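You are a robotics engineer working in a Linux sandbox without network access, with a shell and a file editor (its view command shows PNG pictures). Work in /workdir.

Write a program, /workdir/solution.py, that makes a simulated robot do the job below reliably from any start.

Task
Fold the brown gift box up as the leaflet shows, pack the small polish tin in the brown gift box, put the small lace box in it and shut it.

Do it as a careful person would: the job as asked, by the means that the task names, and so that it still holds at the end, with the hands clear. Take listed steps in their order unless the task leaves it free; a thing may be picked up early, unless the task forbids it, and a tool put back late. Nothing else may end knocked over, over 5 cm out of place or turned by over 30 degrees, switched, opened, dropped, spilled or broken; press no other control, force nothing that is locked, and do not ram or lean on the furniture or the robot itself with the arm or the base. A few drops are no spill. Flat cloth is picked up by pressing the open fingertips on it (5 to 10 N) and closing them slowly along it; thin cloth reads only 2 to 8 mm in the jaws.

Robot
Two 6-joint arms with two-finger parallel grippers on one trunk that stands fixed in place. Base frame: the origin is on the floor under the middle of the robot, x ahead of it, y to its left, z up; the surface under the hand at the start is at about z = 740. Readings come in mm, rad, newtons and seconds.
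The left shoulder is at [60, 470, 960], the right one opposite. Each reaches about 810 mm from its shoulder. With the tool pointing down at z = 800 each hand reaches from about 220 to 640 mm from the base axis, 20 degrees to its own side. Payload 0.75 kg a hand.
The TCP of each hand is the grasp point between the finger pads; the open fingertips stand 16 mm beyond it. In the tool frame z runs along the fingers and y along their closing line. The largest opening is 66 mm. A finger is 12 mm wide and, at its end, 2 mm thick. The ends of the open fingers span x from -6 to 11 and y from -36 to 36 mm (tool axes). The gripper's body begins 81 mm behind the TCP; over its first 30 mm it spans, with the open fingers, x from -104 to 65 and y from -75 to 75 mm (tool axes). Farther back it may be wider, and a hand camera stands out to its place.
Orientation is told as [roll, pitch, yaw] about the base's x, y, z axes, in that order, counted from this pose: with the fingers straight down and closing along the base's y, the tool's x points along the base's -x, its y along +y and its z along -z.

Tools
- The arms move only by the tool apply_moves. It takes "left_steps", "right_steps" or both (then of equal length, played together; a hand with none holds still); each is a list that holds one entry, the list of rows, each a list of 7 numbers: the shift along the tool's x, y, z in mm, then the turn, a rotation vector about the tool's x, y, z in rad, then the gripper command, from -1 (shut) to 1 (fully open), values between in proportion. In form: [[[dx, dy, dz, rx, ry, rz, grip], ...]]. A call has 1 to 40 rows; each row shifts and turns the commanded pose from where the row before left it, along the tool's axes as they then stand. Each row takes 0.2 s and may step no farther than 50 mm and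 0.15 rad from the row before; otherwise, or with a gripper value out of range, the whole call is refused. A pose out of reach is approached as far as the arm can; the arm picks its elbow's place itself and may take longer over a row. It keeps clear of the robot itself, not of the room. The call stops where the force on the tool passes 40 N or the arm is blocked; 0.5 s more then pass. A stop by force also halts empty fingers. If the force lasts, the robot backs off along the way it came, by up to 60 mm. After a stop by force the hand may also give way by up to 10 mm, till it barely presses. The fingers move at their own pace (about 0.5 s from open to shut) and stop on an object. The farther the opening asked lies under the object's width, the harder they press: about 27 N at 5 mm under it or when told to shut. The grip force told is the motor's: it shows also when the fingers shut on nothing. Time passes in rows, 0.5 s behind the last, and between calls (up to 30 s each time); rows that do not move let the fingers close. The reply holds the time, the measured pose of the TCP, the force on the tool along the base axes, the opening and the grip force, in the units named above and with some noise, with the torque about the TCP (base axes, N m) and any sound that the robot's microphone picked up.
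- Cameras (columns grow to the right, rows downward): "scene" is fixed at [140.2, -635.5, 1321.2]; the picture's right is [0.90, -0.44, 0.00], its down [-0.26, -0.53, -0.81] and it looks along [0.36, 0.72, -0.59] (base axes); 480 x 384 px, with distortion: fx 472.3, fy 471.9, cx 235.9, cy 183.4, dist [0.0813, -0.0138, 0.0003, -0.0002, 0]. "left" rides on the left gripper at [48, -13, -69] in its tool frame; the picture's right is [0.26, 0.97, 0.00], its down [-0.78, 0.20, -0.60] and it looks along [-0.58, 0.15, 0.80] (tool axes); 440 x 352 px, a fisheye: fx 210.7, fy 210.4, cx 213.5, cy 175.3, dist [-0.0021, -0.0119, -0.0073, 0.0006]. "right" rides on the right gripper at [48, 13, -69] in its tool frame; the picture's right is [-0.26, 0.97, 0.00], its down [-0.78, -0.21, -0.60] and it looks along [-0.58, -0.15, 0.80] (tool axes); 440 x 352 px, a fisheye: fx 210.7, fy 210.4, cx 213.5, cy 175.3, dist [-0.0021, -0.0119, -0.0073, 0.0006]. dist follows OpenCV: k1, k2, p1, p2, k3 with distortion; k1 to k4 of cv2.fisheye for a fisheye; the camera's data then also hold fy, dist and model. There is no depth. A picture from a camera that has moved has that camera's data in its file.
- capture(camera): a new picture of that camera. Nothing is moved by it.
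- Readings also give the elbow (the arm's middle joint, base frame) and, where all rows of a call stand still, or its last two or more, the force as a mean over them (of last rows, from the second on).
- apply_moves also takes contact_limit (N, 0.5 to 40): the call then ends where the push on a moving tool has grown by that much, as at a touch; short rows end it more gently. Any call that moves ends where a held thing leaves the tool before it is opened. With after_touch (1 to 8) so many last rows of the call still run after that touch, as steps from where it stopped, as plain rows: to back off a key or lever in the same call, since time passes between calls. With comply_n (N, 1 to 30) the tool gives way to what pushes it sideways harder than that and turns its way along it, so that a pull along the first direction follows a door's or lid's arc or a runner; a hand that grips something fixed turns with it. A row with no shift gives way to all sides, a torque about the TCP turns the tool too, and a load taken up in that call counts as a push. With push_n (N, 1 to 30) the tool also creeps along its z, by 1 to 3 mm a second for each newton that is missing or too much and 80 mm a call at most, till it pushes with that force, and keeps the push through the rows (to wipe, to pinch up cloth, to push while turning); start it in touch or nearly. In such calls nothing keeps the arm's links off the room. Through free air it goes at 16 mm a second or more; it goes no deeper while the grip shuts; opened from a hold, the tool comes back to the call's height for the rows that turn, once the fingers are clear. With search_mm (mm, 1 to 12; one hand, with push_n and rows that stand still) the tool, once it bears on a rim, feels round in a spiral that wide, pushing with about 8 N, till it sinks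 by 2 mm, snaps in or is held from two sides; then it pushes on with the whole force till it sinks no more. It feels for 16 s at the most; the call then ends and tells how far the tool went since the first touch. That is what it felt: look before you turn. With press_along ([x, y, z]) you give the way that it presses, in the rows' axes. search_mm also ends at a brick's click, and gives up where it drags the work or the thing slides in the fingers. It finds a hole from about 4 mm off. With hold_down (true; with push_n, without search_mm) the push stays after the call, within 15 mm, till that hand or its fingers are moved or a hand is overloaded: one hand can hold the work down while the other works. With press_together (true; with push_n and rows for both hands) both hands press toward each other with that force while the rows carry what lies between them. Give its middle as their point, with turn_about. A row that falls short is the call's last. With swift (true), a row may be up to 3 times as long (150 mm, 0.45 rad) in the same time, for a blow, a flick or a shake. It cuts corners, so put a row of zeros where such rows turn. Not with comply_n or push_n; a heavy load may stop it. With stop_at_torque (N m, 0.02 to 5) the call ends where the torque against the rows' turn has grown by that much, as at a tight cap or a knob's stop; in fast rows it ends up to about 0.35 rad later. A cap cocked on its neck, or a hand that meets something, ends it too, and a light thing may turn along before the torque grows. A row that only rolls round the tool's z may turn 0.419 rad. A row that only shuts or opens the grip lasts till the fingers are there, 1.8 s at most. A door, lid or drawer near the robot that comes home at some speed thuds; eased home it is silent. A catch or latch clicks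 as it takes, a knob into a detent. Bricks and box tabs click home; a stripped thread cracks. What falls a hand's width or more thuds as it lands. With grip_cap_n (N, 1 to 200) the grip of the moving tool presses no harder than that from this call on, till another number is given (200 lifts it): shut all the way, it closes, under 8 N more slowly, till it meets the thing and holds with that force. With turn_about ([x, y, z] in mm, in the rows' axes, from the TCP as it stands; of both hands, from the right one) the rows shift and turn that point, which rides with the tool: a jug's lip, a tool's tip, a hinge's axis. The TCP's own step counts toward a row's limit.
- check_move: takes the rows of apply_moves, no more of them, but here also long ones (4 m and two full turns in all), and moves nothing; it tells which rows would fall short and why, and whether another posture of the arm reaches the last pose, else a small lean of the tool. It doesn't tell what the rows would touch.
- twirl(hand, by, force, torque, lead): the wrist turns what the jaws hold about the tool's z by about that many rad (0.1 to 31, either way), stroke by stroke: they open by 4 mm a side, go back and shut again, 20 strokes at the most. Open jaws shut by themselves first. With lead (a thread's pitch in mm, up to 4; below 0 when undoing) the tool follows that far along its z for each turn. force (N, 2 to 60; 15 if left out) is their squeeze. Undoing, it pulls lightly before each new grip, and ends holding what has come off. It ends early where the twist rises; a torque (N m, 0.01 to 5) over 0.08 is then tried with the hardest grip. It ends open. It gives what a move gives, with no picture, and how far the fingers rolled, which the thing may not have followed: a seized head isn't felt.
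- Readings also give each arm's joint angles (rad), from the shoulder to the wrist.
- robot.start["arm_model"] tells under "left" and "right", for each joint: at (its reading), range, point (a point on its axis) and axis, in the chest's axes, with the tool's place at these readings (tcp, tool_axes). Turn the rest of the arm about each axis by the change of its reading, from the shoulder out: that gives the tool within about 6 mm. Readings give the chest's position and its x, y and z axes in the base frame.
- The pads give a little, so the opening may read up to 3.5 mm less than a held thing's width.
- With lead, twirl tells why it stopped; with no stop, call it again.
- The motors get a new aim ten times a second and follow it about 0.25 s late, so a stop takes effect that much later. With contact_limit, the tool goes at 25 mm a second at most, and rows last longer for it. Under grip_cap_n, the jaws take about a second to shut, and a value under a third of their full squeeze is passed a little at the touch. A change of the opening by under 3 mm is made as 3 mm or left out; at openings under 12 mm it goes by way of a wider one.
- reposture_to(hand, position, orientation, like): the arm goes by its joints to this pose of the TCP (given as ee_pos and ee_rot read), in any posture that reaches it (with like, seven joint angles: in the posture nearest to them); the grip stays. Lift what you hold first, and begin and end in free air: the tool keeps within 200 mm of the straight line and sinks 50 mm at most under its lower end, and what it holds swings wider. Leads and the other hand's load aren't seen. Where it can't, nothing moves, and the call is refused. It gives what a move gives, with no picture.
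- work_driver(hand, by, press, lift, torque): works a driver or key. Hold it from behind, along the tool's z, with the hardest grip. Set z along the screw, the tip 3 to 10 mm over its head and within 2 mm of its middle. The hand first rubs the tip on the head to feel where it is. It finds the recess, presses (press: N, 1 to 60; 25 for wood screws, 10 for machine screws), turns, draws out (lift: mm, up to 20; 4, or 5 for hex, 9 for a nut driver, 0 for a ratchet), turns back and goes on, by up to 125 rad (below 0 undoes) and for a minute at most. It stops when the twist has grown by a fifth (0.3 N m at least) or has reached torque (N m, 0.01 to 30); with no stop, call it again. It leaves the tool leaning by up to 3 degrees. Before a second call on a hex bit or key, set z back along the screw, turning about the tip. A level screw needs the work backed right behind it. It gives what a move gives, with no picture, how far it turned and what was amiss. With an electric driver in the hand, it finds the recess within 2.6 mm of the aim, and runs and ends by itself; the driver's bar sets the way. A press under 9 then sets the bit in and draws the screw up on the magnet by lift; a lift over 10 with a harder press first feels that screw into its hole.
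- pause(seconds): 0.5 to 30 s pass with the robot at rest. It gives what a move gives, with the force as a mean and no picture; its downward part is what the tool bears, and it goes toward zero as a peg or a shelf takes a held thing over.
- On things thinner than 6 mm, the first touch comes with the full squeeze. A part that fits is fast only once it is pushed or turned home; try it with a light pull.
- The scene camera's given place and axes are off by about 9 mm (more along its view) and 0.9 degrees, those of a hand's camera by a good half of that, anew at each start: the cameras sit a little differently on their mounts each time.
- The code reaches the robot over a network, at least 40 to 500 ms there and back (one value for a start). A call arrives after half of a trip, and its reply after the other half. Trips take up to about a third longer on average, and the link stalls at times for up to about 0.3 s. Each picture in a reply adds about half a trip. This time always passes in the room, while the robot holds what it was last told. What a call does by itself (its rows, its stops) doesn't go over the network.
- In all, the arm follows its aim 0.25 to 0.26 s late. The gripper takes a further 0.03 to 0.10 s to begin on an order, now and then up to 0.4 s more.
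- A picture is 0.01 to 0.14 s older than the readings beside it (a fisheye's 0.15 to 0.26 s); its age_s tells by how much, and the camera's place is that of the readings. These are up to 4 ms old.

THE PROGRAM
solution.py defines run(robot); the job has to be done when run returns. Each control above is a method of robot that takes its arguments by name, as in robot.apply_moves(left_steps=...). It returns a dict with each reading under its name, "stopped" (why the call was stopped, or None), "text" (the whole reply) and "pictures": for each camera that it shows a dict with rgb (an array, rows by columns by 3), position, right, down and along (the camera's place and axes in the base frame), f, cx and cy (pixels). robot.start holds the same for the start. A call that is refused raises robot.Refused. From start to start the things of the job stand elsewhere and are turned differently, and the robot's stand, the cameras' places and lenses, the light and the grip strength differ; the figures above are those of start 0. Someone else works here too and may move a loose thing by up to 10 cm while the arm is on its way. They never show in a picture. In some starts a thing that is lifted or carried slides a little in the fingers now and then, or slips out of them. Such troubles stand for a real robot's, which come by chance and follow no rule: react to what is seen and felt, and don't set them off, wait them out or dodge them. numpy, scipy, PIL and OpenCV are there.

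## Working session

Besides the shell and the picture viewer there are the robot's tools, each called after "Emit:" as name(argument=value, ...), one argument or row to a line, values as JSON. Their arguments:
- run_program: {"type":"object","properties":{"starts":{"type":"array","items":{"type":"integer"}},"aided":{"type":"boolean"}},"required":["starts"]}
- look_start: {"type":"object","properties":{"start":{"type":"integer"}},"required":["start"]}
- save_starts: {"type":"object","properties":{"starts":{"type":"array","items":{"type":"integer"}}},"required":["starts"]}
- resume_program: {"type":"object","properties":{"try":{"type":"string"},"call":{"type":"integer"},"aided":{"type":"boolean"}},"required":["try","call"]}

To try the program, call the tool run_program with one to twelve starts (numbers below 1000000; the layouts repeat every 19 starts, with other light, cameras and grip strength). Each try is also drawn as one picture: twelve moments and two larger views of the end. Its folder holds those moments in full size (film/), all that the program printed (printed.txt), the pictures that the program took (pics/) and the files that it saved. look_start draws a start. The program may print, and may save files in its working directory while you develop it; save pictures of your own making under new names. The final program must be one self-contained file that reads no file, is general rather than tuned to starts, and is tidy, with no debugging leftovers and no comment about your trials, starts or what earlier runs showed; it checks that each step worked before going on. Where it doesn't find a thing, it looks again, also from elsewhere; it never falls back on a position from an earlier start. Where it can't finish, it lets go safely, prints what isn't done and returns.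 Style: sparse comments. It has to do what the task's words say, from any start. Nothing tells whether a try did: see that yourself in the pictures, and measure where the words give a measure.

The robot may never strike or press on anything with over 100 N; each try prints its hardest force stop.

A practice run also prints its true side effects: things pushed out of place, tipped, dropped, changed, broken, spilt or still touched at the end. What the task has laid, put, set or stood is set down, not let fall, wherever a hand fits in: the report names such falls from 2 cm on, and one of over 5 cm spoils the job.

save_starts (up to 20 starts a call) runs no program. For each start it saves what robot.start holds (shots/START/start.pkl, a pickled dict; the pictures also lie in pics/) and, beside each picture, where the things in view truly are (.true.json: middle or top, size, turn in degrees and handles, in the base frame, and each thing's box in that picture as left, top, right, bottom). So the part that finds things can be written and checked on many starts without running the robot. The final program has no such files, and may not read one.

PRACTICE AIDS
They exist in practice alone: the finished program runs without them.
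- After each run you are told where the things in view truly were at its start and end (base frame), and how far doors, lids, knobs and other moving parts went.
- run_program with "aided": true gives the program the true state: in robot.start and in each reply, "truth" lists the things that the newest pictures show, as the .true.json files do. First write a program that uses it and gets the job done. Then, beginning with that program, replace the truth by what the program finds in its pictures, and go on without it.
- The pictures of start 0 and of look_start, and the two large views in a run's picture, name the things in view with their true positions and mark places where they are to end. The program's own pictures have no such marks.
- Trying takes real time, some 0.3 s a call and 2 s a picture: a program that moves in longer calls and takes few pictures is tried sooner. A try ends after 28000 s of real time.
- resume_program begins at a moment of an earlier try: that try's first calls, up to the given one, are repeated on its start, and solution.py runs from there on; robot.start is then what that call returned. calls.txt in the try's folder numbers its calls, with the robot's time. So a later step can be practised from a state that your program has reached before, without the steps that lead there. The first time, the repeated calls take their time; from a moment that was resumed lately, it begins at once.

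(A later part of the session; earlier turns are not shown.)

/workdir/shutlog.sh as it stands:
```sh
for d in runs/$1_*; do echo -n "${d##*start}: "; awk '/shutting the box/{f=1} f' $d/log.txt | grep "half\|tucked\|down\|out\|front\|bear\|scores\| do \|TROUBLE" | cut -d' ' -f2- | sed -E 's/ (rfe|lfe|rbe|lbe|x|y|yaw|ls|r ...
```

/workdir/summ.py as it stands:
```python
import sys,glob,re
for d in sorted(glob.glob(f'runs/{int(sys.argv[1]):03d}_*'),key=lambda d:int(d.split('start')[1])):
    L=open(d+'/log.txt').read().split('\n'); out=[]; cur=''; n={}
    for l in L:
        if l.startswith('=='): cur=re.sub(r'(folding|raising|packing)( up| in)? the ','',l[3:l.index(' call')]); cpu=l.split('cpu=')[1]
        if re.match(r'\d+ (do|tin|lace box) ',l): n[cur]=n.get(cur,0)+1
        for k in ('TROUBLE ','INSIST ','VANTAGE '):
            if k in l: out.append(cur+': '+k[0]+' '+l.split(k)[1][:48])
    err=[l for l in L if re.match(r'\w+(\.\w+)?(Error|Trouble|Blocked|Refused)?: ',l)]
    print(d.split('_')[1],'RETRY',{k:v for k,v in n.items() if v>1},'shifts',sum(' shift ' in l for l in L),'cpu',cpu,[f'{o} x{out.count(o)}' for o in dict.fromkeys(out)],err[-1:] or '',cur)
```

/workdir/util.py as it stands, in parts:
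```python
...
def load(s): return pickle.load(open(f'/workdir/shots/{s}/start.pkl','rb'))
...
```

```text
truly, at the start (base frame, mm): brown gift box middle [437.0, 40.0, 741.0], turned -157.0 degrees; small polish tin middle [378.0, 273.0, 749.0], turned -73.0 degrees; brown gift box inside top [438.0, 39.0, 743.0], turned -157.0 degrees; small lace box middle [566.0, 232.0, 749.0], turned -99.0 degrees; shoe cream jar middle [378.0, 455.0, 766.0], turned -85.0 degrees; shoe cream jar middle [463.0, 455.0, 766.0], turned -100.0 degrees; brown gift box right back ear middle [370.0, -86.0, 741.0], turned to 0.0 degrees (shut 90.0, open 0.0); shoe cream jar middle [548.0, 455.0, 766.0], turned -70.0 degrees; brown gift box right side middle [335.0, -3.0, 741.0], turned to 0.0 degrees (shut 90.0, open 0.0); foot rest middle [403.0, 540.0, 753.0], turned 0.0 degrees; brown gift box back wall middle [472.0, -43.0, 741.0], turned to -0.0 degrees (shut 90.0, open 0.0); brown gift box right lid wing middle [414.0, -164.0, 741.0], turned to 0.0 degrees (shut 90.0, open 0.0); brown gift box inner wall middle [381.0, 174.0, 741.0], turned to -0.0 degrees (shut 90.0, open 0.0); brown gift box right front ear middle [299.0, 82.0, 741.0], turned to -0.0 degrees (shut 90.0, open 0.0); thumb nut middle [528.0, 540.0, 747.0], turned 0.0 degrees; brown gift box wall top middle [391.0, 149.0, 741.0], turned to -0.0 degrees (shut 90.0, open 0.0)
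truly, at the end (base frame, mm): brown gift box right side middle [340.0, 109.0, 766.0], turned to 89.7 degrees (shut 90.0, open 0.0); brown gift box right lid wing middle [343.0, 100.0, 769.0], turned to 99.2 degrees (shut 90.0, open 0.0); brown gift box back wall middle [373.0, 4.0, 766.0], turned to 87.6 degrees (shut 90.0, open 0.0); brown gift box wall top middle [447.0, 112.0, 790.0], turned to 86.1 degrees (shut 90.0, open 0.0); brown gift box lid middle [407.0, 54.0, 786.0], turned to 95.3 degrees (shut 90.0, open 0.0); brown gift box inner wall middle [445.0, 109.0, 766.0], turned to 93.0 degrees (shut 90.0, open 0.0); brown gift box left side middle [483.0, 11.0, 766.0], turned to 89.7 degrees (shut 90.0, open 0.0); shoe cream jar middle [378.0, 455.0, 766.0], turned -85.0 degrees; shoe cream jar middle [463.0, 455.0, 766.0], turned -100.0 degrees; shoe cream jar middle [548.0, 455.0, 766.0], turned -70.0 degrees
truly, parts that move: brown gift box right back ear turns from 90 (shut) to 0 (open) degrees: 0 at the start, -72.4 to 155.4 on the way, 89.5 at the end; brown gift box right side turns from 90 (shut) to 0 (open) degrees: 0 at the start, 0 to 158.9 on the way, 89.7 at the end; brown gift box back wall turns from 90 (shut) to 0 (open) degrees: -0 at the start, -2 to 90.6 on the way, 87.6 at the end; brown gift box right lid wing turns from 90 (shut) to 0 (open) degrees: 0 at the start, 0 to 166.5 on the way, 99.2 at the end; brown gift box inner wall turns from 90 (shut) to 0 (open) degrees: -0 at the start, -0 to 111.8 on the way, 93 at the end; brown gift box right front ear turns from 90 (shut) to 0 (open) degrees: -0 at the start, -72.5 to 156.1 on the way, 89.6 at the end; brown gift box wall top turns from 90 (shut) to 0 (open) degrees: -0 at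 the start, -0 to 97.4 on the way, 86.1 at the end; brown gift box lid turns from 90 (shut) to 0 (open) degrees: -0 at the start, -0 to 95.3 on the way, 95.3 at the end

start 142: the program ran to its end; ended at 1682 s after 463 calls; force stops 0; side effects: none; picture: runs/075_start142/film.png
truly, at the start (base frame, mm): brown gift box middle [385.0, 43.0, 741.0], turned -169.0 degrees; small polish tin middle [360.0, 317.0, 749.0], turned -43.0 degrees; brown gift box inside top [385.0, 42.0, 743.0], turned -169.0 degrees; small lace box middle [488.0, 260.0, 749.0], turned -112.0 degrees; shoe cream jar middle [378.0, 455.0, 766.0], turned -85.0 degrees; shoe cream jar middle [463.0, 455.0, 766.0], turned -100.0 degrees; brown gift box inner wall middle [356.0, 186.0, 741.0], turned to 0.0 degrees (shut 90.0, open 0.0); brown gift box right side middle [276.0, 21.0, 741.0], turned to 0.0 degrees (shut 90.0, open 0.0); brown gift box right back ear middle [294.0, -67.0, 741.0], turned to 0.0 degrees (shut 90.0, open 0.0); brown gift box wall top middle [361.0, 159.0, 741.0], turned to -0.0 degrees (shut 90.0, open 0.0); shoe cream jar middle [548.0, 455.0, 766.0], turned -70.0 degrees; foot rest middle [403.0, 540.0, 753.0], turned 0.0 degrees; brown gift box right front ear middle [258.0, 112.0, 741.0], turned to -0.0 degrees (shut 90.0, open 0.0); brown gift box back wall middle [403.0, -46.0, 741.0], turned to -0.0 degrees (shut 90.0, open 0.0); brown gift box front wall middle [367.0, 132.0, 741.0], turned to -0.0 degrees (shut 90.0, open 0.0); brown gift box left front ear middle [475.0, 156.0, 741.0], turned to -0.0 degrees (shut 90.0, open 0.0)
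truly, at the end (base frame, mm): brown gift box right side middle [350.0, 104.0, 766.0], turned to 91.4 degrees (shut 90.0, open 0.0); brown gift box wall top middle [453.0, 133.0, 790.0], turned to 88.2 degrees (shut 90.0, open 0.0); brown gift box lid middle [428.0, 67.0, 786.0], turned to 95.4 degrees (shut 90.0, open 0.0); brown gift box back wall middle [407.0, 11.0, 766.0], turned to 87.6 degrees (shut 90.0, open 0.0); brown gift box inner wall middle [452.0, 129.0, 766.0], turned to 90.9 degrees (shut 90.0, open 0.0); brown gift box front wall middle [455.0, 136.0, 766.0], turned to 89.4 degrees (shut 90.0, open 0.0); brown gift box lid flap middle [450.0, 125.0, 763.0], turned to 84.3 degrees (shut 90.0, open 0.0); brown gift box left side middle [512.0, 43.0, 766.0], turned to 89.8 degrees (shut 90.0, open 0.0); shoe cream jar middle [378.0, 455.0, 766.0], turned -85.0 degrees; shoe cream jar middle [463.0, 455.0, 766.0], turned -100.0 degrees; shoe cream jar middle [548.0, 455.0, 766.0], turned -70.0 degrees; leaflet middle [705.0, 89.0, 873.0], turned -92.0 degrees; foot rest middle [403.0, 540.0, 753.0], turned 0.0 degrees
truly, parts that move: brown gift box inner wall turns from 90 (shut) to 0 (open) degrees: 0 at the start, 0 to 111.3 on the way, 90.9 at the end; brown gift box right side turns from 90 (shut) to 0 (open) degrees: 0 at the start, 0 to 160.9 on the way, 91.4 at the end; brown gift box right back ear turns from 90 (shut) to 0 (open) degrees: 0 at the start, -78.8 to 155 on the way, 89.7 at the end; brown gift box wall top turns from 90 (shut) to 0 (open) degrees: -0 at the start, -0 to 97.5 on the way, 88.2 at the end; brown gift box right front ear turns from 90 (shut) to 0 (open) degrees: -0 at the start, -78.8 to 153.5 on the way, 89.6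 at the end; brown gift box back wall turns from 90 (shut) to 0 (open) degrees: -0 at the start, -1.7 to 90.6 on the way, 87.6 at the end; brown gift box front wall turns from 90 (shut) to 0 (open) degrees: -0 at the start, -0 to 90.5 on the way, 89.4 at the end; brown gift box left front ear turns from 90 (shut) to 0 (open) degrees: -0 at the start, -29.7 to 151.8 on the way, 89.6 at the end
carry: the tin is not in the jaws

start 143: the program ran to its end; ended at 1529 s after 469 calls; force stops 0; side effects: none; picture: runs/075_start143/film.png
truly, at the start (base frame, mm): brown gift box middle [430.0, 29.0, 741.0], turned -166.0 degrees; small polish tin middle [361.0, 319.0, 749.0], turned -104.0 degrees; brown gift box inside top [431.0, 27.0, 743.0], turned -166.0 degrees; small lace box middle [478.0, 315.0, 749.0], turned -120.0 degrees; shoe cream jar middle [378.0, 455.0, 766.0], turned -85.0 degrees; shoe cream jar middle [463.0, 455.0, 766.0], turned -100.0 degrees; foot rest middle [403.0, 540.0, 753.0], turned 0.0 degrees; shoe cream jar middle [548.0, 455.0, 766.0], turned -70.0 degrees; brown gift box right side middle [323.0, 2.0, 741.0], turned to 0.0 degrees (shut 90.0, open 0.0); brown gift box right back ear middle [345.0, -86.0, 741.0], turned to 0.0 degrees (shut 90.0, open 0.0); brown gift box right front ear middle [301.0, 91.0, 741.0], turned to -0.0 degrees (shut 90.0, open 0.0); thumb nut middle [528.0, 540.0, 747.0], turned 0.0 degrees; brown gift box inner wall middle [395.0, 169.0, 741.0], turned to -0.0 degrees (shut 90.0, open 0.0); brown gift box back wall middle [453.0, -59.0, 741.0], turned to -0.0 degrees (shut 90.0, open 0.0); brown gift box front wall middle [408.0, 117.0, 741.0], turned to -0.0 degrees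 (shut 90.0, open 0.0); brown gift box right lid wing middle [377.0, -169.0, 741.0], turned to 0.0 degrees (shut 90.0, open 0.0)
truly, at the end (base frame, mm): brown gift box middle [414.0, 64.0, 741.0], turned 146.0 degrees; brown gift box right side middle [343.0, 112.0, 766.0], turned to 90.3 degrees (shut 90.0, open 0.0); brown gift box right lid wing middle [347.0, 104.0, 769.0], turned to 101.2 degrees (shut 90.0, open 0.0); brown gift box back wall middle [376.0, 8.0, 766.0], turned to 87.6 degrees (shut 90.0, open 0.0); brown gift box wall top middle [450.0, 116.0, 790.0], turned to 86.7 degrees (shut 90.0, open 0.0); brown gift box lid middle [410.0, 58.0, 787.0], turned to 94.6 degrees (shut 90.0, open 0.0); brown gift box inner wall middle [448.0, 113.0, 766.0], turned to 92.5 degrees (shut 90.0, open 0.0); brown gift box left side middle [486.0, 15.0, 766.0], turned to 89.6 degrees (shut 90.0, open 0.0); shoe cream jar middle [378.0, 455.0, 766.0], turned -85.0 degrees; shoe cream jar middle [463.0, 455.0, 766.0], turned -100.0 degrees; shoe cream jar middle [548.0, 455.0, 766.0], turned -70.0 degrees; foot rest middle [403.0, 540.0, 753.0], turned 0.0 degrees
truly, parts that move: brown gift box right side turns from 90 (shut) to 0 (open) degrees: 0 at the start, 0 to 158.8 on the way, 90.3 at the end; brown gift box right back ear turns from 90 (shut) to 0 (open) degrees: 0 at the start, -72.1 to 155.1 on the way, 89.4 at the end; brown gift box right front ear turns from 90 (shut) to 0 (open) degrees: -0 at the start, -72.1 to 154.8 on the way, 89.6 at the end; brown gift box inner wall turns from 90 (shut) to 0 (open) degrees: -0 at the start, -0 to 111 on the way, 92.5 at the end; brown gift box back wall turns from 90 (shut) to 0 (open) degrees: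 -0 at the start, -1.8 to 90.6 on the way, 87.6 at the end; brown gift box front wall turns from 90 (shut) to 0 (open) degrees: -0 at the start, -0 to 90.5 on the way, 89.4 at the end; brown gift box right lid wing turns from 90 (shut) to 0 (open) degrees: 0 at the start, 0 to 170 on the way, 101.2 at the end; brown gift box left front ear turns from 90 (shut) to 0 (open) degrees: -0 at the start, -29.2 to 155.4 on the way, 89.6 at the end
carry: the lace box is not in the jaws

start 144: the program ran to its end; ended at 1469 s after 457 calls; force stops 1, the hardest at 40 N; side effects: none; picture: runs/075_start144/film.png
truly, at the start (base frame, mm): brown gift box middle [445.0, 28.0, 741.0], turned 153.0 degrees; small polish tin middle [405.0, 280.0, 749.0], turned -75.0 degrees; brown gift box inside top [444.0, 26.0, 743.0], turned 153.0 degrees; small lace box middle [537.0, 282.0, 749.0], turned -76.0 degrees; brown gift box right back ear middle [305.0, -2.0, 741.0], turned to 0.0 degrees (shut 90.0, open 0.0); brown gift box right lid wing middle [274.0, -86.0, 741.0], turned to 0.0 degrees (shut 90.0, open 0.0); brown gift box right side middle [346.0, 79.0, 741.0], turned to -0.0 degrees (shut 90.0, open 0.0); shoe cream jar middle [428.0, 405.0, 766.0], turned -85.0 degrees; brown gift box back wall middle [403.0, -53.0, 741.0], turned to -0.0 degrees (shut 90.0, open 0.0); brown gift box lid middle [364.0, -129.0, 741.0], turned to -0.0 degrees (shut 90.0, open 0.0); shoe cream jar middle [513.0, 405.0, 766.0], turned -100.0 degrees; brown gift box right front ear middle [389.0, 161.0, 741.0], turned to -0.0 degrees (shut 90.0, open 0.0); brown gift box lid flap middle [327.0, -201.0, 741.0], turned to 0.0 degrees (shut 90.0, open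 0.0); foot rest middle [453.0, 490.0, 753.0], turned 0.0 degrees; brown gift box left lid wing middle [451.0, -177.0, 741.0], turned to 0.0 degrees (shut 90.0, open 0.0); brown gift box inner wall middle [511.0, 157.0, 741.0], turned to -0.0 degrees (shut 90.0, open 0.0)
truly, at the end (base frame, mm): brown gift box right lid wing middle [351.0, 99.0, 770.0], turned to 98.6 degrees (shut 90.0, open 0.0); brown gift box right side middle [346.0, 107.0, 766.0], turned to 89.5 degrees (shut 90.0, open 0.0); brown gift box wall top middle [451.0, 129.0, 790.0], turned to 86.0 degrees (shut 90.0, open 0.0); brown gift box lid middle [422.0, 65.0, 788.0], turned to 94.2 degrees (shut 90.0, open 0.0); brown gift box back wall middle [397.0, 10.0, 766.0], turned to 87.6 degrees (shut 90.0, open 0.0); brown gift box inner wall middle [449.0, 126.0, 766.0], turned to 93.1 degrees (shut 90.0, open 0.0); brown gift box front wall middle [452.0, 132.0, 766.0], turned to 89.4 degrees (shut 90.0, open 0.0); brown gift box left side middle [504.0, 36.0, 766.0], turned to 89.5 degrees (shut 90.0, open 0.0); shoe cream jar middle [428.0, 405.0, 766.0], turned -85.0 degrees; shoe cream jar middle [513.0, 405.0, 766.0], turned -100.0 degrees; foot rest middle [453.0, 490.0, 753.0], turned 0.0 degrees; shoe cream jar middle [598.0, 405.0, 766.0], turned -70.0 degrees
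truly, parts that move: brown gift box right back ear turns from 90 (shut) to 0 (open) degrees: 0 at the start, -70.2 to 155.1 on the way, 89.5 at the end; brown gift box right lid wing turns from 90 (shut) to 0 (open) degrees: 0 at the start, 0 to 165.6 on the way, 98.6 at the end; brown gift box right side turns from 90 (shut) to 0 (open) degrees: -0 at the start, -0 to 158.2 on the way, 89.5 at the end; brown gift box back wall turns from 90 (shut) to 0 (open) degrees: -0 at the start, -1.8 to 90.6 on the way, 87.6 at the end; brown gift box lid turns from 90 (shut) to 0 (open) degrees: -0 at the start, -0.3 to 94.2 on the way, 94.2 at the end; brown gift box right front ear turns from 90 (shut) to 0 (open) degrees: -0 at the start, -70.2 to 155.7 on the way, 89.6 at the end; brown gift box lid flap turns from 90 (shut) to 0 (open) degrees: 0 at the start, 0 to 112.1 on the way, 85.5 at the end; brown gift box left lid wing turns from 90 (shut) to 0 (open) degrees: 0 at the start, 0 to 172 on the way, 102.5 at the end
lift_lid: stopped in row 5 (right hand): the force on the tool passed its limit at 40 N (the readings are from after the stop); the commanded pose is now the measured one

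start 145: the program ran to its end; ended at 1521 s after 474 calls; force stops 0; side effects: none; picture: runs/075_start145/film.png
truly, at the start (base frame, mm): brown gift box middle [385.0, 47.0, 741.0], turned -164.0 degrees; small polish tin middle [379.0, 316.0, 749.0], turned -85.0 degrees; brown gift box inside top [386.0, 45.0, 743.0], turned -164.0 degrees; small lace box middle [499.0, 287.0, 749.0], turned -61.0 degrees; shoe cream jar middle [378.0, 455.0, 766.0], turned -85.0 degrees; shoe cream jar middle [463.0, 455.0, 766.0], turned -100.0 degrees; shoe cream jar middle [548.0, 455.0, 766.0], turned -70.0 degrees; foot rest middle [403.0, 540.0, 753.0], turned 0.0 degrees; brown gift box right side middle [279.0, 16.0, 741.0], turned to 0.0 degrees (shut 90.0, open 0.0); brown gift box right back ear middle [304.0, -71.0, 741.0], turned to 0.0 degrees (shut 90.0, open 0.0); brown gift box right front ear middle [253.0, 105.0, 741.0], turned to -0.0 degrees (shut 90.0, open 0.0); thumb nut middle [528.0, 540.0, 747.0], turned 0.0 degrees; brown gift box back wall middle [410.0, -40.0, 741.0], turned to -0.0 degrees (shut 90.0, open 0.0); brown gift box front wall middle [360.0, 134.0, 741.0], turned to -0.0 degrees (shut 90.0, open 0.0); brown gift box wall top middle [352.0, 160.0, 741.0], turned to -0.0 degrees (shut 90.0, open 0.0); brown gift box inner wall middle [345.0, 186.0, 741.0], turned to 0.0 degrees (shut 90.0, open 0.0)
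truly, at the end (base frame, mm): brown gift box right lid wing middle [348.0, 100.0, 770.0], turned to 101.3 degrees (shut 90.0, open 0.0); brown gift box right side middle [345.0, 109.0, 766.0], turned to 91.0 degrees (shut 90.0, open 0.0); brown gift box back wall middle [375.0, 4.0, 766.0], turned to 87.6 degrees (shut 90.0, open 0.0); brown gift box lid middle [411.0, 53.0, 787.0], turned to 94.3 degrees (shut 90.0, open 0.0); brown gift box wall top middle [452.0, 110.0, 790.0], turned to 85.4 degrees (shut 90.0, open 0.0); brown gift box inner wall middle [449.0, 107.0, 766.0], turned to 93.7 degrees (shut 90.0, open 0.0); brown gift box front wall middle [454.0, 113.0, 766.0], turned to 89.4 degrees (shut 90.0, open 0.0); brown gift box left side middle [485.0, 8.0, 766.0], turned to 90.3 degrees (shut 90.0, open 0.0); shoe cream jar middle [378.0, 455.0, 766.0], turned -85.0 degrees; shoe cream jar middle [463.0, 455.0, 766.0], turned -100.0 degrees; shoe cream jar middle [548.0, 455.0, 766.0], turned -70.0 degrees; foot rest middle [403.0, 540.0, 753.0], turned 0.0 degrees
truly, parts that move: brown gift box right side turns from 90 (shut) to 0 (open) degrees: 0 at the start, 0 to 160.3 on the way, 91 at the end; brown gift box right back ear turns from 90 (shut) to 0 (open) degrees: 0 at the start, -77 to 155.1 on the way, 89.5 at the end; brown gift box right front ear turns from 90 (shut) to 0 (open) degrees: -0 at the start, -77 to 153.9 on the way, 89.6 at the end; brown gift box back wall turns from 90 (shut) to 0 (open) degrees: -0 at the start, -1.8 to 90.6 on the way, 87.6 at the end; brown gift box front wall turns from 90 (shut) to 0 (open) degrees: -0 at the start, -0 to 90.5 on the way, 89.4 at the end; brown gift box wall top turns from 90 (shut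) to 0 (open) degrees: -0 at the start, -0 to 97.4 on the way, 85.4 at the end; brown gift box inner wall turns from 90 (shut) to 0 (open) degrees: 0 at the start, 0 to 112.1 on the way, 93.7 at the end; brown gift box left front ear turns from 90 (shut) to 0 (open) degrees: -0 at the start, -69.9 to 154.2 on the way, 89.6 at the end

start 146: the program ran to its end; ended at 1572 s after 455 calls; force stops 0; side effects: none; picture: runs/075_start146/film.png
truly, at the start (base frame, mm): brown gift box middle [486.0, 26.0, 741.0], turned -179.0 degrees; small polish tin middle [333.0, 327.0, 749.0], turned -91.0 degrees; brown gift box inside top [486.0, 25.0, 743.0], turned -179.0 degrees; small lace box middle [501.0, 317.0, 749.0], turned -102.0 degrees; brown gift box right back ear middle [377.0, -65.0, 741.0], turned to 0.0 degrees (shut 90.0, open 0.0); brown gift box right side middle [376.0, 25.0, 741.0], turned to 0.0 degrees (shut 90.0, open 0.0); shoe cream jar middle [378.0, 455.0, 766.0], turned -85.0 degrees; brown gift box right lid wing middle [388.0, -154.0, 741.0], turned to 0.0 degrees (shut 90.0, open 0.0); brown gift box back wall middle [487.0, -64.0, 741.0], turned to -0.0 degrees (shut 90.0, open 0.0); shoe cream jar middle [463.0, 455.0, 766.0], turned -100.0 degrees; brown gift box right front ear middle [375.0, 118.0, 741.0], turned to -0.0 degrees (shut 90.0, open 0.0); brown gift box lid middle [488.0, -150.0, 741.0], turned to -0.0 degrees (shut 90.0, open 0.0); foot rest middle [403.0, 540.0, 753.0], turned 0.0 degrees; shoe cream jar middle [548.0, 455.0, 766.0], turned -70.0 degrees; brown gift box front wall middle [485.0, 117.0, 741.0], turned to -0.0 degrees (shut 90.0, open 0.0); brown gift box wall top middle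 [485.0, 145.0, 741.0], turned to -0.0 degrees (shut 90.0, open 0.0)
truly, at the end (base frame, mm): brown gift box right lid wing middle [352.0, 109.0, 770.0], turned to 98.8 degrees (shut 90.0, open 0.0); brown gift box right side middle [347.0, 116.0, 766.0], turned to 91.3 degrees (shut 90.0, open 0.0); brown gift box wall top middle [451.0, 141.0, 790.0], turned to 88.3 degrees (shut 90.0, open 0.0); brown gift box lid middle [424.0, 76.0, 788.0], turned to 93.8 degrees (shut 90.0, open 0.0); brown gift box back wall middle [400.0, 20.0, 766.0], turned to 87.5 degrees (shut 90.0, open 0.0); brown gift box lid flap middle [448.0, 133.0, 767.0], turned to 85.9 degrees (shut 90.0, open 0.0); brown gift box inner wall middle [450.0, 137.0, 766.0], turned to 90.9 degrees (shut 90.0, open 0.0); brown gift box front wall middle [453.0, 144.0, 766.0], turned to 89.4 degrees (shut 90.0, open 0.0); brown gift box left side middle [506.0, 48.0, 766.0], turned to 89.4 degrees (shut 90.0, open 0.0); shoe cream jar middle [378.0, 455.0, 766.0], turned -85.0 degrees; shoe cream jar middle [463.0, 455.0, 766.0], turned -100.0 degrees; shoe cream jar middle [548.0, 455.0, 766.0], turned -70.0 degrees; foot rest middle [403.0, 540.0, 753.0], turned 0.0 degrees
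truly, parts that move: brown gift box right back ear turns from 90 (shut) to 0 (open) degrees: 0 at the start, -73.9 to 155.2 on the way, 89.5 at the end; brown gift box right side turns from 90 (shut) to 0 (open) degrees: 0 at the start, 0 to 159.3 on the way, 91.3 at the end; brown gift box right lid wing turns from 90 (shut) to 0 (open) degrees: 0 at the start, 0 to 165.7 on the way, 98.8 at the end; brown gift box back wall turns from 90 (shut) to 0 (open) degrees: -0 at the start, -1.9 to 90.6 on the way, 87.5 at the end; brown gift box right front ear turns from 90 (shut) to 0 (open) degrees: -0 at the start, -73.9 to 155.4 on the way, 89.6 at the end; brown gift box lid turns from 90 (shut) to 0 (open) degrees: -0 at the start, -1.6 to 93.8 on the way, 93.8 at the end; brown gift box front wall turns from 90 (shut) to 0 (open) degrees: -0 at the start, -0 to 90.4 on the way, 89.4 at the end; brown gift box wall top turns from 90 (shut) to 0 (open) degrees: -0 at the start, -0 to 97.1 on the way, 88.3 at the end
```

```bash
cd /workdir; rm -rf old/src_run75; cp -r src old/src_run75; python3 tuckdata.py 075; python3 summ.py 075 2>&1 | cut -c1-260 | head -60
```

```text
075 134 r f54 h149 [] T 87+63:126 L. R-3,2 150:126 158:121 162:118 171:92 O 174:92 => 174:92 
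   lal f92 F 174:92 => 182:84
075 135 => 45:56 r f56 h143 [] T 83+65:99 L. R-3,3 150:110 153:115 158:110 165:93 O 168:93 => 168:93 
   lal f93 F 168:93 => 177:86
075 136 => 44:52 r f52 h149 [] T 87+63:111 L. R-5,2 154:116 158:120 162:125 169:107 O 174:91 => 176:91 
   lal f91 F 176:91 => 182:85
075 137 => 45:51 r f51 h147 [] T 85+64:106 L-1,3 R. 153:112 155:115 159:121 168:93 O 168:93 => 168:93 
   lar f93 F 168:93 => 179:85
075 138 => 49:63 r f63 h148 [] T 86+65:112 L. R0,-4 153:115 156:119 161:119 169:92 O 169:92 => 169:92 
   lar f92 F 169:92 => 179:85
075 139 => 50:53 r f53 h150 [] T 91+61:114 L. R-1,-1 153:114 157:123 161:127 171:92 O 171:92 => 171:92 
   lal f92 F 171:92 => 182:84
075 140 => 49:57 r f57 h144 [] T 83+66:99 L. R. 149:110 154:115 159:110 167:92 O 167:92 => 167:92 
   lar f92 F 167:92 => 178:85
075 142 r f65 h149 [] T 91+58:125 L. R-3,4 151:125 156:125 161:125 166:119 O 170:92 => 172:92 
   lal f92 F 172:92 => 180:84
075 143 r f59 h150 [] T 87+62:118 L. R-3,3 152:114 158:119 163:115 170:93 O 175:90 => 178:88 
   lal f88 F 178:88 => 181:88
075 144 r f56 h143 [] T 86+60:112 L. R-5,7 151:112 154:112 159:108 167:93 O 170:93 => 170:93 
   lal f93 F 170:93 => 178:86
075 145 => 44:57 r f57 h152 [] T 91+61:122 L2,-5 R. 152:122 157:128 162:128 168:116 O 175:91 => 175:91 
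   lal f91 F 175:91 => 181:86
075 146 r f54 h149 [] T 86+64:112 L. R. 153:117 158:114 162:114 169:98 O 169:92 => 169:92 
   lal f92 F 169:92 => 180:86
start134 RETRY {'shutting the box': 2} shifts 5 cpu 244 []  end
start135 RETRY {'lid': 2, 'shutting the box': 2} shifts 6 cpu 318 ['lid: T stopped in row 6 (right hand): the force on the  x1']  end
start136 RETRY {'right side': 2, 'shutting the box': 2} shifts 6 cpu 298 ['right side: T the arm fell short |  left hand out of reach, ap x1']  end
start137 RETRY {'shutting the box': 2} shifts 7 cpu 255 []  end
start138 RETRY {'shutting the box': 2} shifts 6 cpu 217 []  end
start139 RETRY {'shutting the box': 2} shifts 8 cpu 225 []  end
start140 RETRY {'shutting the box': 2} shifts 7 cpu 256 []  end
start142 RETRY {'tin': 2, 'shutting the box': 2} shifts 5 cpu 236 ['tin: T the tin is not in the jaws Le[ 3  0 -3] Re[-3  4 x1']  end
start143 RETRY {'lace box': 2, 'shutting the box': 2} shifts 4 cpu 288 ['lace box: T the lace box is not in the jaws Le[ 2  2 -4] |  x1']  end
start144 RETRY {'lid': 2, 'shutting the box': 2} shifts 4 cpu 250 ['lid: T stopped in row 5 (right hand): the force on the  x1']  end
start145 RETRY {'shutting the box': 2} shifts 7 cpu 256 []  end
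start146 RETRY {'shutting the box': 2} shifts 5 cpu 286 []  end
```

```bash
cd /workdir; for s in 135 144; do awk '/raising the lid/{f=1} /left side/{f=0} f' runs/075_start$s/log.txt | grep -v " fit " | cut -c1-210; echo; done;  awk '/right side/{f=1} /more room/{f=0} f' runs/075_start136/log.txt | grep -v " fit " | cut -c1-330; for s in 142 143; do awk '/packing the tin/{f=1} /shutting/{f=0} f' runs/075_start$s/log.txt | grep -v " fit " | cut -c1-170; echo; done
```

```text
== raising the lid call 51 t=0 cpu=92
51 ease 2.3 | 
51 do lift_lid right 1.0 | 
59 table -0.9 Le[ 4 -1 -1] Re[2 3 0] | 
60 TROUBLE stopped in row 6 (right hand): the force on the tool passed its limit at 40 N (the readings are from after the | 
75 do lift_lid right 0.9 | 
84 table -1.0 Le[ 4  0 -1] | 
85 touch [ 0.1 -1.5  0.9] Le[ 4 -1 -1] | 
86 top Le[ 5 -3 -1] | lid=51 lf=7

== raising the lid call 39 t=156 cpu=62
39 ease 2.5 | 
39 do lift_lid right 1.2 | 
47 table -1.3 Le[ 4 -2 -2] Re[3 4 0] | 
48 TROUBLE stopped in row 5 (right hand): the force on the tool passed its limit at 40 N (the readings are from after the | 
63 do lift_lid right 1.2 | 
72 table -1.4 Le[ 5 -2 -2] Re[2 6 0] | 
73 touch [-1.6 -2.1  1.9] Le[ 5 -2 -2] | 
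74 top Le[ 5 -4 -2] | lid=52 lf=8

== folding up the right side call 95 t=0 cpu=80
95 do crease left 1.7 | 
102 TROUBLE the arm fell short |  left hand out of reach, approached as far as the arm can: row 1 (row 1: the arm would meet the robot's body; short by 5.0 mm and 0.0 rad)
117 do crease left 1.7 | 
130 held Le[ 0  2 -3] | y=-17 rock=0 lid=16 rs=21
136 top Le[-1  3  9] | y=-19 rs=152 rfe=-43 rbe=-43
== packing the tin call 352 t=0 cpu=197
352 tin left 1.3 [ 37.   3. 180.   0.] Le[ 2 -3  3] Re[-3  3 -2] | 
354 spot tin [361.4 318.5 740. ] 0.79 Le[4 1 0] Re[-3  4 -2] | #58 true [360. 317. 749.] yaw -43.0
358 gripped 0.0 Le[ 3  0 -3] Re[-3  4 -1] | 
358 TROUBLE the tin is not in the jaws Le[ 3  0 -3] Re[-3  4 -1] | 
369 locate tin [436.4 325.5 740. ] [0.92] Re[-2  4 -1] | #61 true [437. 324. 749.] yaw -46.0
369 tin left 1.2 [ 37.   3. 180.   0.] Re[-2  4 -1] | 
371 spot tin [437.4 325.5 740. ] 0.96 Le[-5 -1 -1] Re[-2  4  0] | #62 true [437. 324. 749.] yaw -46.0
376 gripped 52.4 Le[ 2  6 -3] Re[-3  3 -1] | 
384 set down 52.4 Re[-3  3 -2] | 
387 spot tin [391.7  73.8 742.8] 1.0 Re[-3  3 -2] | #65 true [390.  73. 752.] yaw -37.0
== packing the lace box call 391 t=0 cpu=202
391 search 11 [432.  71. 159.] 3.6 Re[-2  5 -1] | 
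391 shift left [432.  71. 159.] 0.1 Re[-2  5 -1] | 
400 lace box left 2.2 [-31.   3. 270.   0.] Re[ 1  6 -1] | 
402 spot lace box [490.4 260.5 740. ] 0.98 Re[0 5 0] | #70 true [488. 260. 749.] yaw -112.0
407 gripped 41.1 Re[-1  4  0] | 
413 set down 41.1 Le[-2  0  6] Re[-1  4 -1] | 
416 spot lace box [461.   55.9 742.8] 0.98 Re[-1  4 -1] | #73 true [459.  55. 752.] yaw -110.0

== packing the tin call 354 t=0 cpu=212
354 tin left 1.3 [ 37.   3. 180.   0.] | 
356 spot tin [358. 318. 740.] 1.0 | #62 true [361. 319. 749.] yaw -104.0
361 gripped 53.3 | 
367 set down 53.3 | 
370 spot tin [378.8  81.3 742.8] 1.0 | #65 true [382.  82. 752.] yaw -98.0
== packing the lace box call 374 t=0 cpu=215
374 search 4 None 3.0 | 
374 lace box left 4.5 [-31.   3. 270.   0.] | 
376 spot lace box [474.5 318.  740. ] 0.98 | #68 true [478. 315. 749.] yaw -120.0
381 gripped 0.0 Le[ 2  2 -4] | 
381 TROUBLE the lace box is not in the jaws Le[ 2  2 -4] | 
392 locate lace box [465.5 255.  740. ] [0.98] Re[-1  3 -3] | #71 true [467. 252. 749.] yaw -118.0
392 lace box left 5.6 [-31.   3. 270.  -8.] Re[-1  3 -3] | 
394 spot lace box [464.5 254.  740. ] 0.98 | #72 true [467. 252. 749.] yaw -118.0
399 gripped 41.0 | 
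407 set down 41.0 | 
410 spot lace box [434.8  42.2 742.8] 0.98 Le[-1 -2  3] | #75 true [435.  41. 752.] yaw -125.0
```

View /workdir/runs/075_start135/film.png

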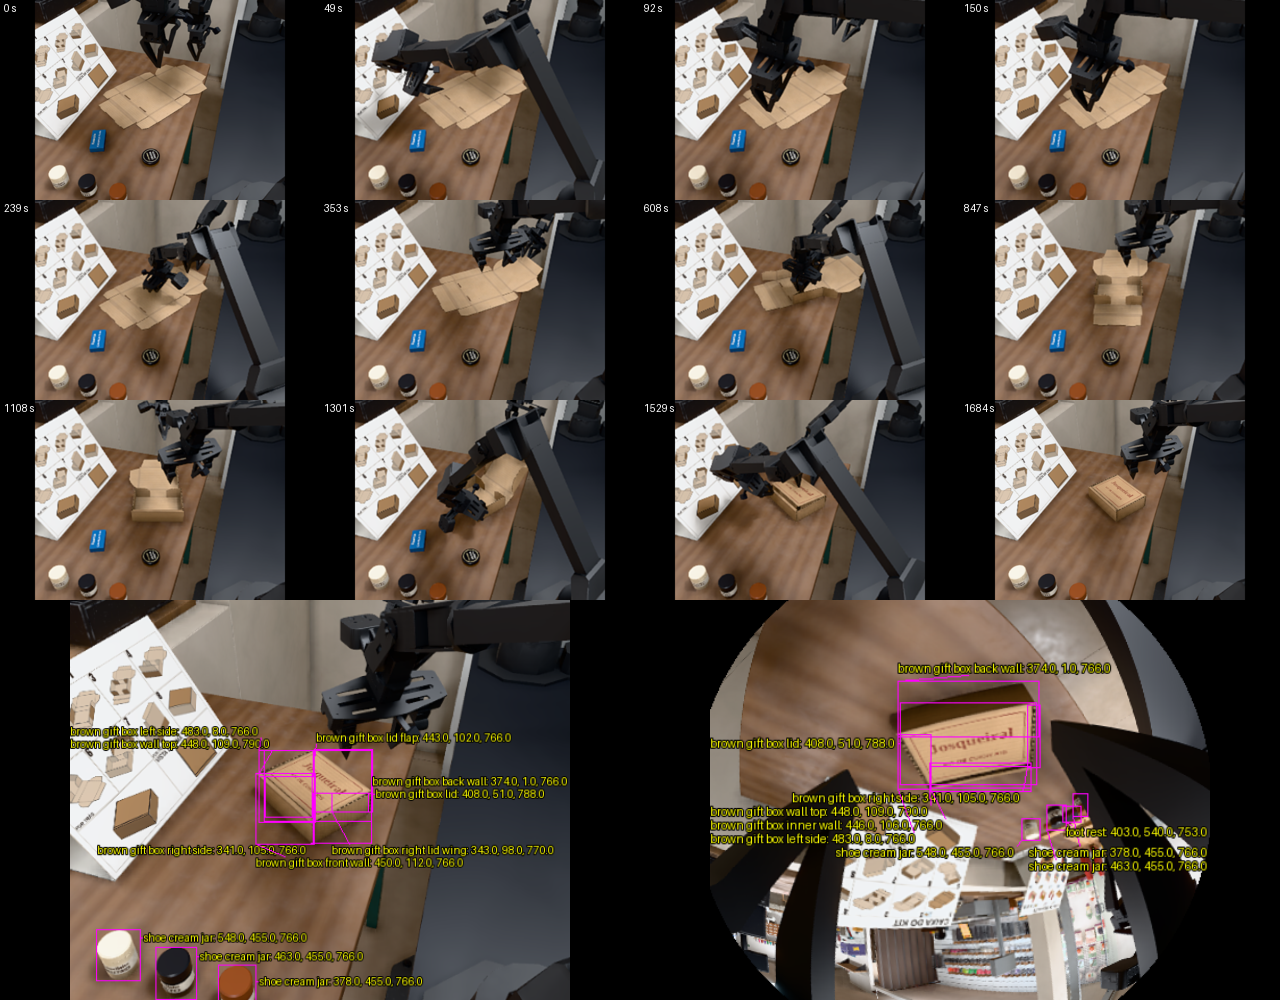

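```bash
cd /workdir; for d in runs/075_*; do echo -n "${d##*start}: "; awk '/do latch/{f=1} f' $d/log.txt | cut -d' ' -f2- | sed -E 's/ (rfe|lfe|rbe|lbe|x|y|yaw|ls|rs|llw|rlw)=[-0-9]+//g; s/ (wt|iw|rfe|lfe|rbe|lbe|ls|rs|llw|rlw):[-0-9\/]+//g; s/ +/ /g; s/\[ /[/g; s/\| *//g; s/#[0-9]+ //' | grep -v "^end\|^= \|^end" | tr '\n' ';' | cut -c1-260; echo; done; python3 - <<'EOF'
import os,pickle
os.environ['DRY']='1'
from dev import *
import glob
for d in sorted(glob.glob('runs/075_*')):
    m,n=pickle.loads(pickle.load(open(d+'/marks.pkl','rb'))['end'])
    b=m['box']; s=m['shown']
    print(d[-3:], 'seen',round(b['back wall'],1),round(b['lid'],1),'true',round(s['back wall'],1),round(s['lid'],1),'wings seen',round(b['left lid wing']),round(b['right lid wing']),'true',round(s['left lid wing']),round(s['right lid wing']))
EOF
```

```text
134: do latch left 1.0 Re[0 5 -1] ;front Re[0 6 2] ;pressed Re[0 6 3] lid=95 lf=84;fit 2 () 0.86 1751 375.0 d(6 1 -0.5) ;

135: do latch left 1.2 Le[3 -2 -2] ;front Re[-1 2 4] ;pressed Re[-1 2 5] lid=94 lf=86;fit 2 () 0.93 2083 599.0 d(3 5 0.6) bw:84/88 lf:61/86 ;fit 4 () 0.92 4152 1193.0 d(3 5 0.7) lf:61/86 ;

136: do latch left 1.1 ;front Re[-2 0 6] ;pressed Re[-2 0 7] lid=95 lf=85;fit 2 () 0.90 1962 561.0 d(-2 -3 0.1) lf:59/85 ;fit 4 () 0.90 4046 1118.0 d(-1 -2 0.0) ;

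137: do latch right 1.3 Le[-1 2 3] ;front Le[0 3 4] ;pressed Le[0 3 5] lid=94 lf=85;fit 2 () 0.91 2010 553.0 d(0 -2 0.2) lf:57/85 ;fit 4 () 0.91 4089 1086.0 d(0 -1 0.4) lf:58/85 ;

138: do latch right 1.1 Le[-2 3 2] Re[0 5 -3] ;front Le[-1 3 3] Re[2 1 -4] ;pressed Le[0 3 3] lid=95 lf=85;fit 2 () 0.90 2078 534.0 d(-1 1 0.3) lf:81/84 ;

139: do latch left 1.3 Le[4 -3 -1] Re[3 5 -3] ;front Le[4 0 -6] Re[3 6 -1] ;pressed Le[4 0 -4] Re[3 6 0] lid=95 lf=84;fit 2 () 0.89 1966 514.0 d(-3 1 -0.2) lf:79/84 ;

140: do latch right 1.2 Le[-1 3 4] Re[1 4 -1] ;front Le[0 3 5] ;pressed Le[0 3 6] Re[-2 1 -3] lid=95 lf=85;fit 2 () 0.88 2102 563.0 d(3 -4 -0.3) lf:57/84 ;fit 4 () 0.89 4076 1062.0 d(3 -2 -0.2) lf:57/84 ;

142: do latch left 1.2 ;front Re[0 3 4] ;pressed Re[0 3 5] lid=95 lf=84;fit 2 () 0.90 2125 550.0 d(3 1 -0.4) ;

143: do latch left 1.9 ;front Re[0 4 3] ;bear Re[0 4 3] lid=94;pressed Le[1 -2 -4] Re[0 4 4] ;fit 2 () 0.92 1945 498.0 d(-0 2 0.4) fw:93/89 bw:83/88 lid:99/95 lf:63/85 ;fit 4 () 0.90 4149 1069.0 d(-1 1 0.6) lf:44/85 ;

144: do latch left 0.9 Le[1 -4 -1] Re[0 0 5] ;front Re[1 0 8] ;pressed Re[0 0 9] lid=94 lf=86;fit 2 () 0.91 2047 651.0 d(-3 -2 0.1) lf:67/86 ;fit 4 () 0.90 4087 1168.0 d(-3 -2 0.3) lf:69/86 ;

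145: do latch left 1.0 ;front ;pressed lid=94 lf=86;fit 2 () 0.89 2223 532.0 d(2 2 0.6) lf:80/85 ;

146: do latch left 1.4 ;front Re[1 0 7] ;pressed Re[1 0 8] lid=94 lf=86;fit 2 () 0.89 2253 613.0 d(1 -0 -0.4) lf:91/86 ;

134 seen 86.4 92.2 true 87.6 95.4 wings seen 99 108 true 103 103
135 seen 84.0 97.4 true 87.5 94.1 wings seen 103 96 true 102 96
136 seen 84.1 97.5 true 87.6 94.8 wings seen 103 103 true 103 103
137 seen 86.8 95.2 true 87.6 94.9 wings seen 103 108 true 102 103
138 seen 87.3 95.0 true 87.6 95.4 wings seen 98 103 true 103 100
139 seen 85.1 97.5 true 87.6 95.4 wings seen 99 102 true 103 103
140 seen 85.5 96.6 true 87.6 95.3 wings seen 106 101 true 102 99
142 seen 84.8 97.2 true 87.6 95.4 wings seen 104 99 true 103 97
143 seen 84.8 97.0 true 87.6 94.6 wings seen 105 102 true 102 101
144 seen 89.8 91.1 true 87.6 94.2 wings seen 98 100 true 98 99
145 seen 87.5 94.0 true 87.6 94.3 wings seen 102 104 true 103 101
146 seen 84.7 96.4 true 87.5 93.8 wings seen 98 101 true 98 99
```

```bash
cd /workdir; for r in 070 072 075; do for d in runs/${r}_*; do awk '/right lid wing/{f=1} /raising the back/{f=0} f' $d/log.txt | grep -o " top .*\| fit 2.*" | grep -o "[rl]lw[=:][0-9/]*" | tr '\n' ' '; echo; done; done | cut -c1-150
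```

```text
rlw=172 rlw:65/104 rlw=104 rlw=172 rlw:65/104 rlw=104 llw=4 llw=161 rlw:108/104 llw=102 
rlw=161 rlw=100 rlw:104/100 llw=167 rlw:104/100 llw=103 
rlw=161 rlw=99 rlw:104/99 llw=165 rlw:103/99 llw=106 
rlw=162 rlw=100 rlw:105/100 llw=166 rlw:105/100 llw:113/103 llw=103 
rlw: rlw=161 rlw=100 rlw:105/100 llw=169 rlw:104/100 llw:42/103 llw=103 
rlw=162 rlw:65/100 rlw=100 llw=170 llw:98/103 llw=103 
rlw=164 rlw=102 rlw:106/102 llw=170 llw:97/104 llw=104 
rlw=165 rlw=102 llw=165 llw:97/103 llw=103 
rlw=163 rlw=100 llw=166 llw=103 
rlw=164 rlw=102 llw=163 llw=102 
rlw=162 rlw=100 llw=3 llw=3 rlw:104/100 llw=0 llw=171 rlw:104/100 llw=107 
rlw: rlw=161 rlw=98 llw=164 llw=106 

rlw=166 rlw=102 rlw:107/102 llw=169 rlw:106/102 llw=104 
rlw=162 rlw=100 rlw:105/100 llw=162 rlw:105/100 llw=101 
rlw=169 rlw=104 llw=166 llw:100/103 llw=103 
rlw=157 rlw=97 llw=168 llw=105 
rlw=165 rlw=102 llw=166 llw=103 
rlw=163 rlw=101 llw=168 llw=105 
rlw=159 rlw=99 llw=3 llw=0 llw=164 llw=109 

rlw=163 rlw=101 llw=163 llw=102 
rlw=168 rlw=104 llw=161 llw:85/100 llw=100 
rlw=163 rlw=100 llw=171 llw=103 
rlw: rlw=171 rlw=104 llw=172 rlw:108/103 llw:97/104 llw=104 
rlw: rlw=158 rlw=97 llw=166 llw=105 
rlw=168 rlw=103 llw=170 llw=104 
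rlw=170 rlw=103 rlw:109/103 llw=166 rlw:108/103 llw=107 
rlw=164 rlw=101 rlw:105/101 llw=169 rlw:106/101 llw:97/104 llw=104 
rlw=172 rlw=104 llw=166 llw:98/103 llw=103 
rlw=162 rlw=100 llw=165 llw=106 
rlw: rlw=159 rlw=98 llw=168 llw=104 
rlw=163 rlw=102 llw=166 llw=106 
rlw=162 rlw=99 rlw:103/99 llw=172 llw:97/103 llw=103 
rlw=164 rlw=102 llw=170 llw=103 
rlw=162 rlw=99 rlw:104/99 llw=162 rlw:104/99 llw=101 
```

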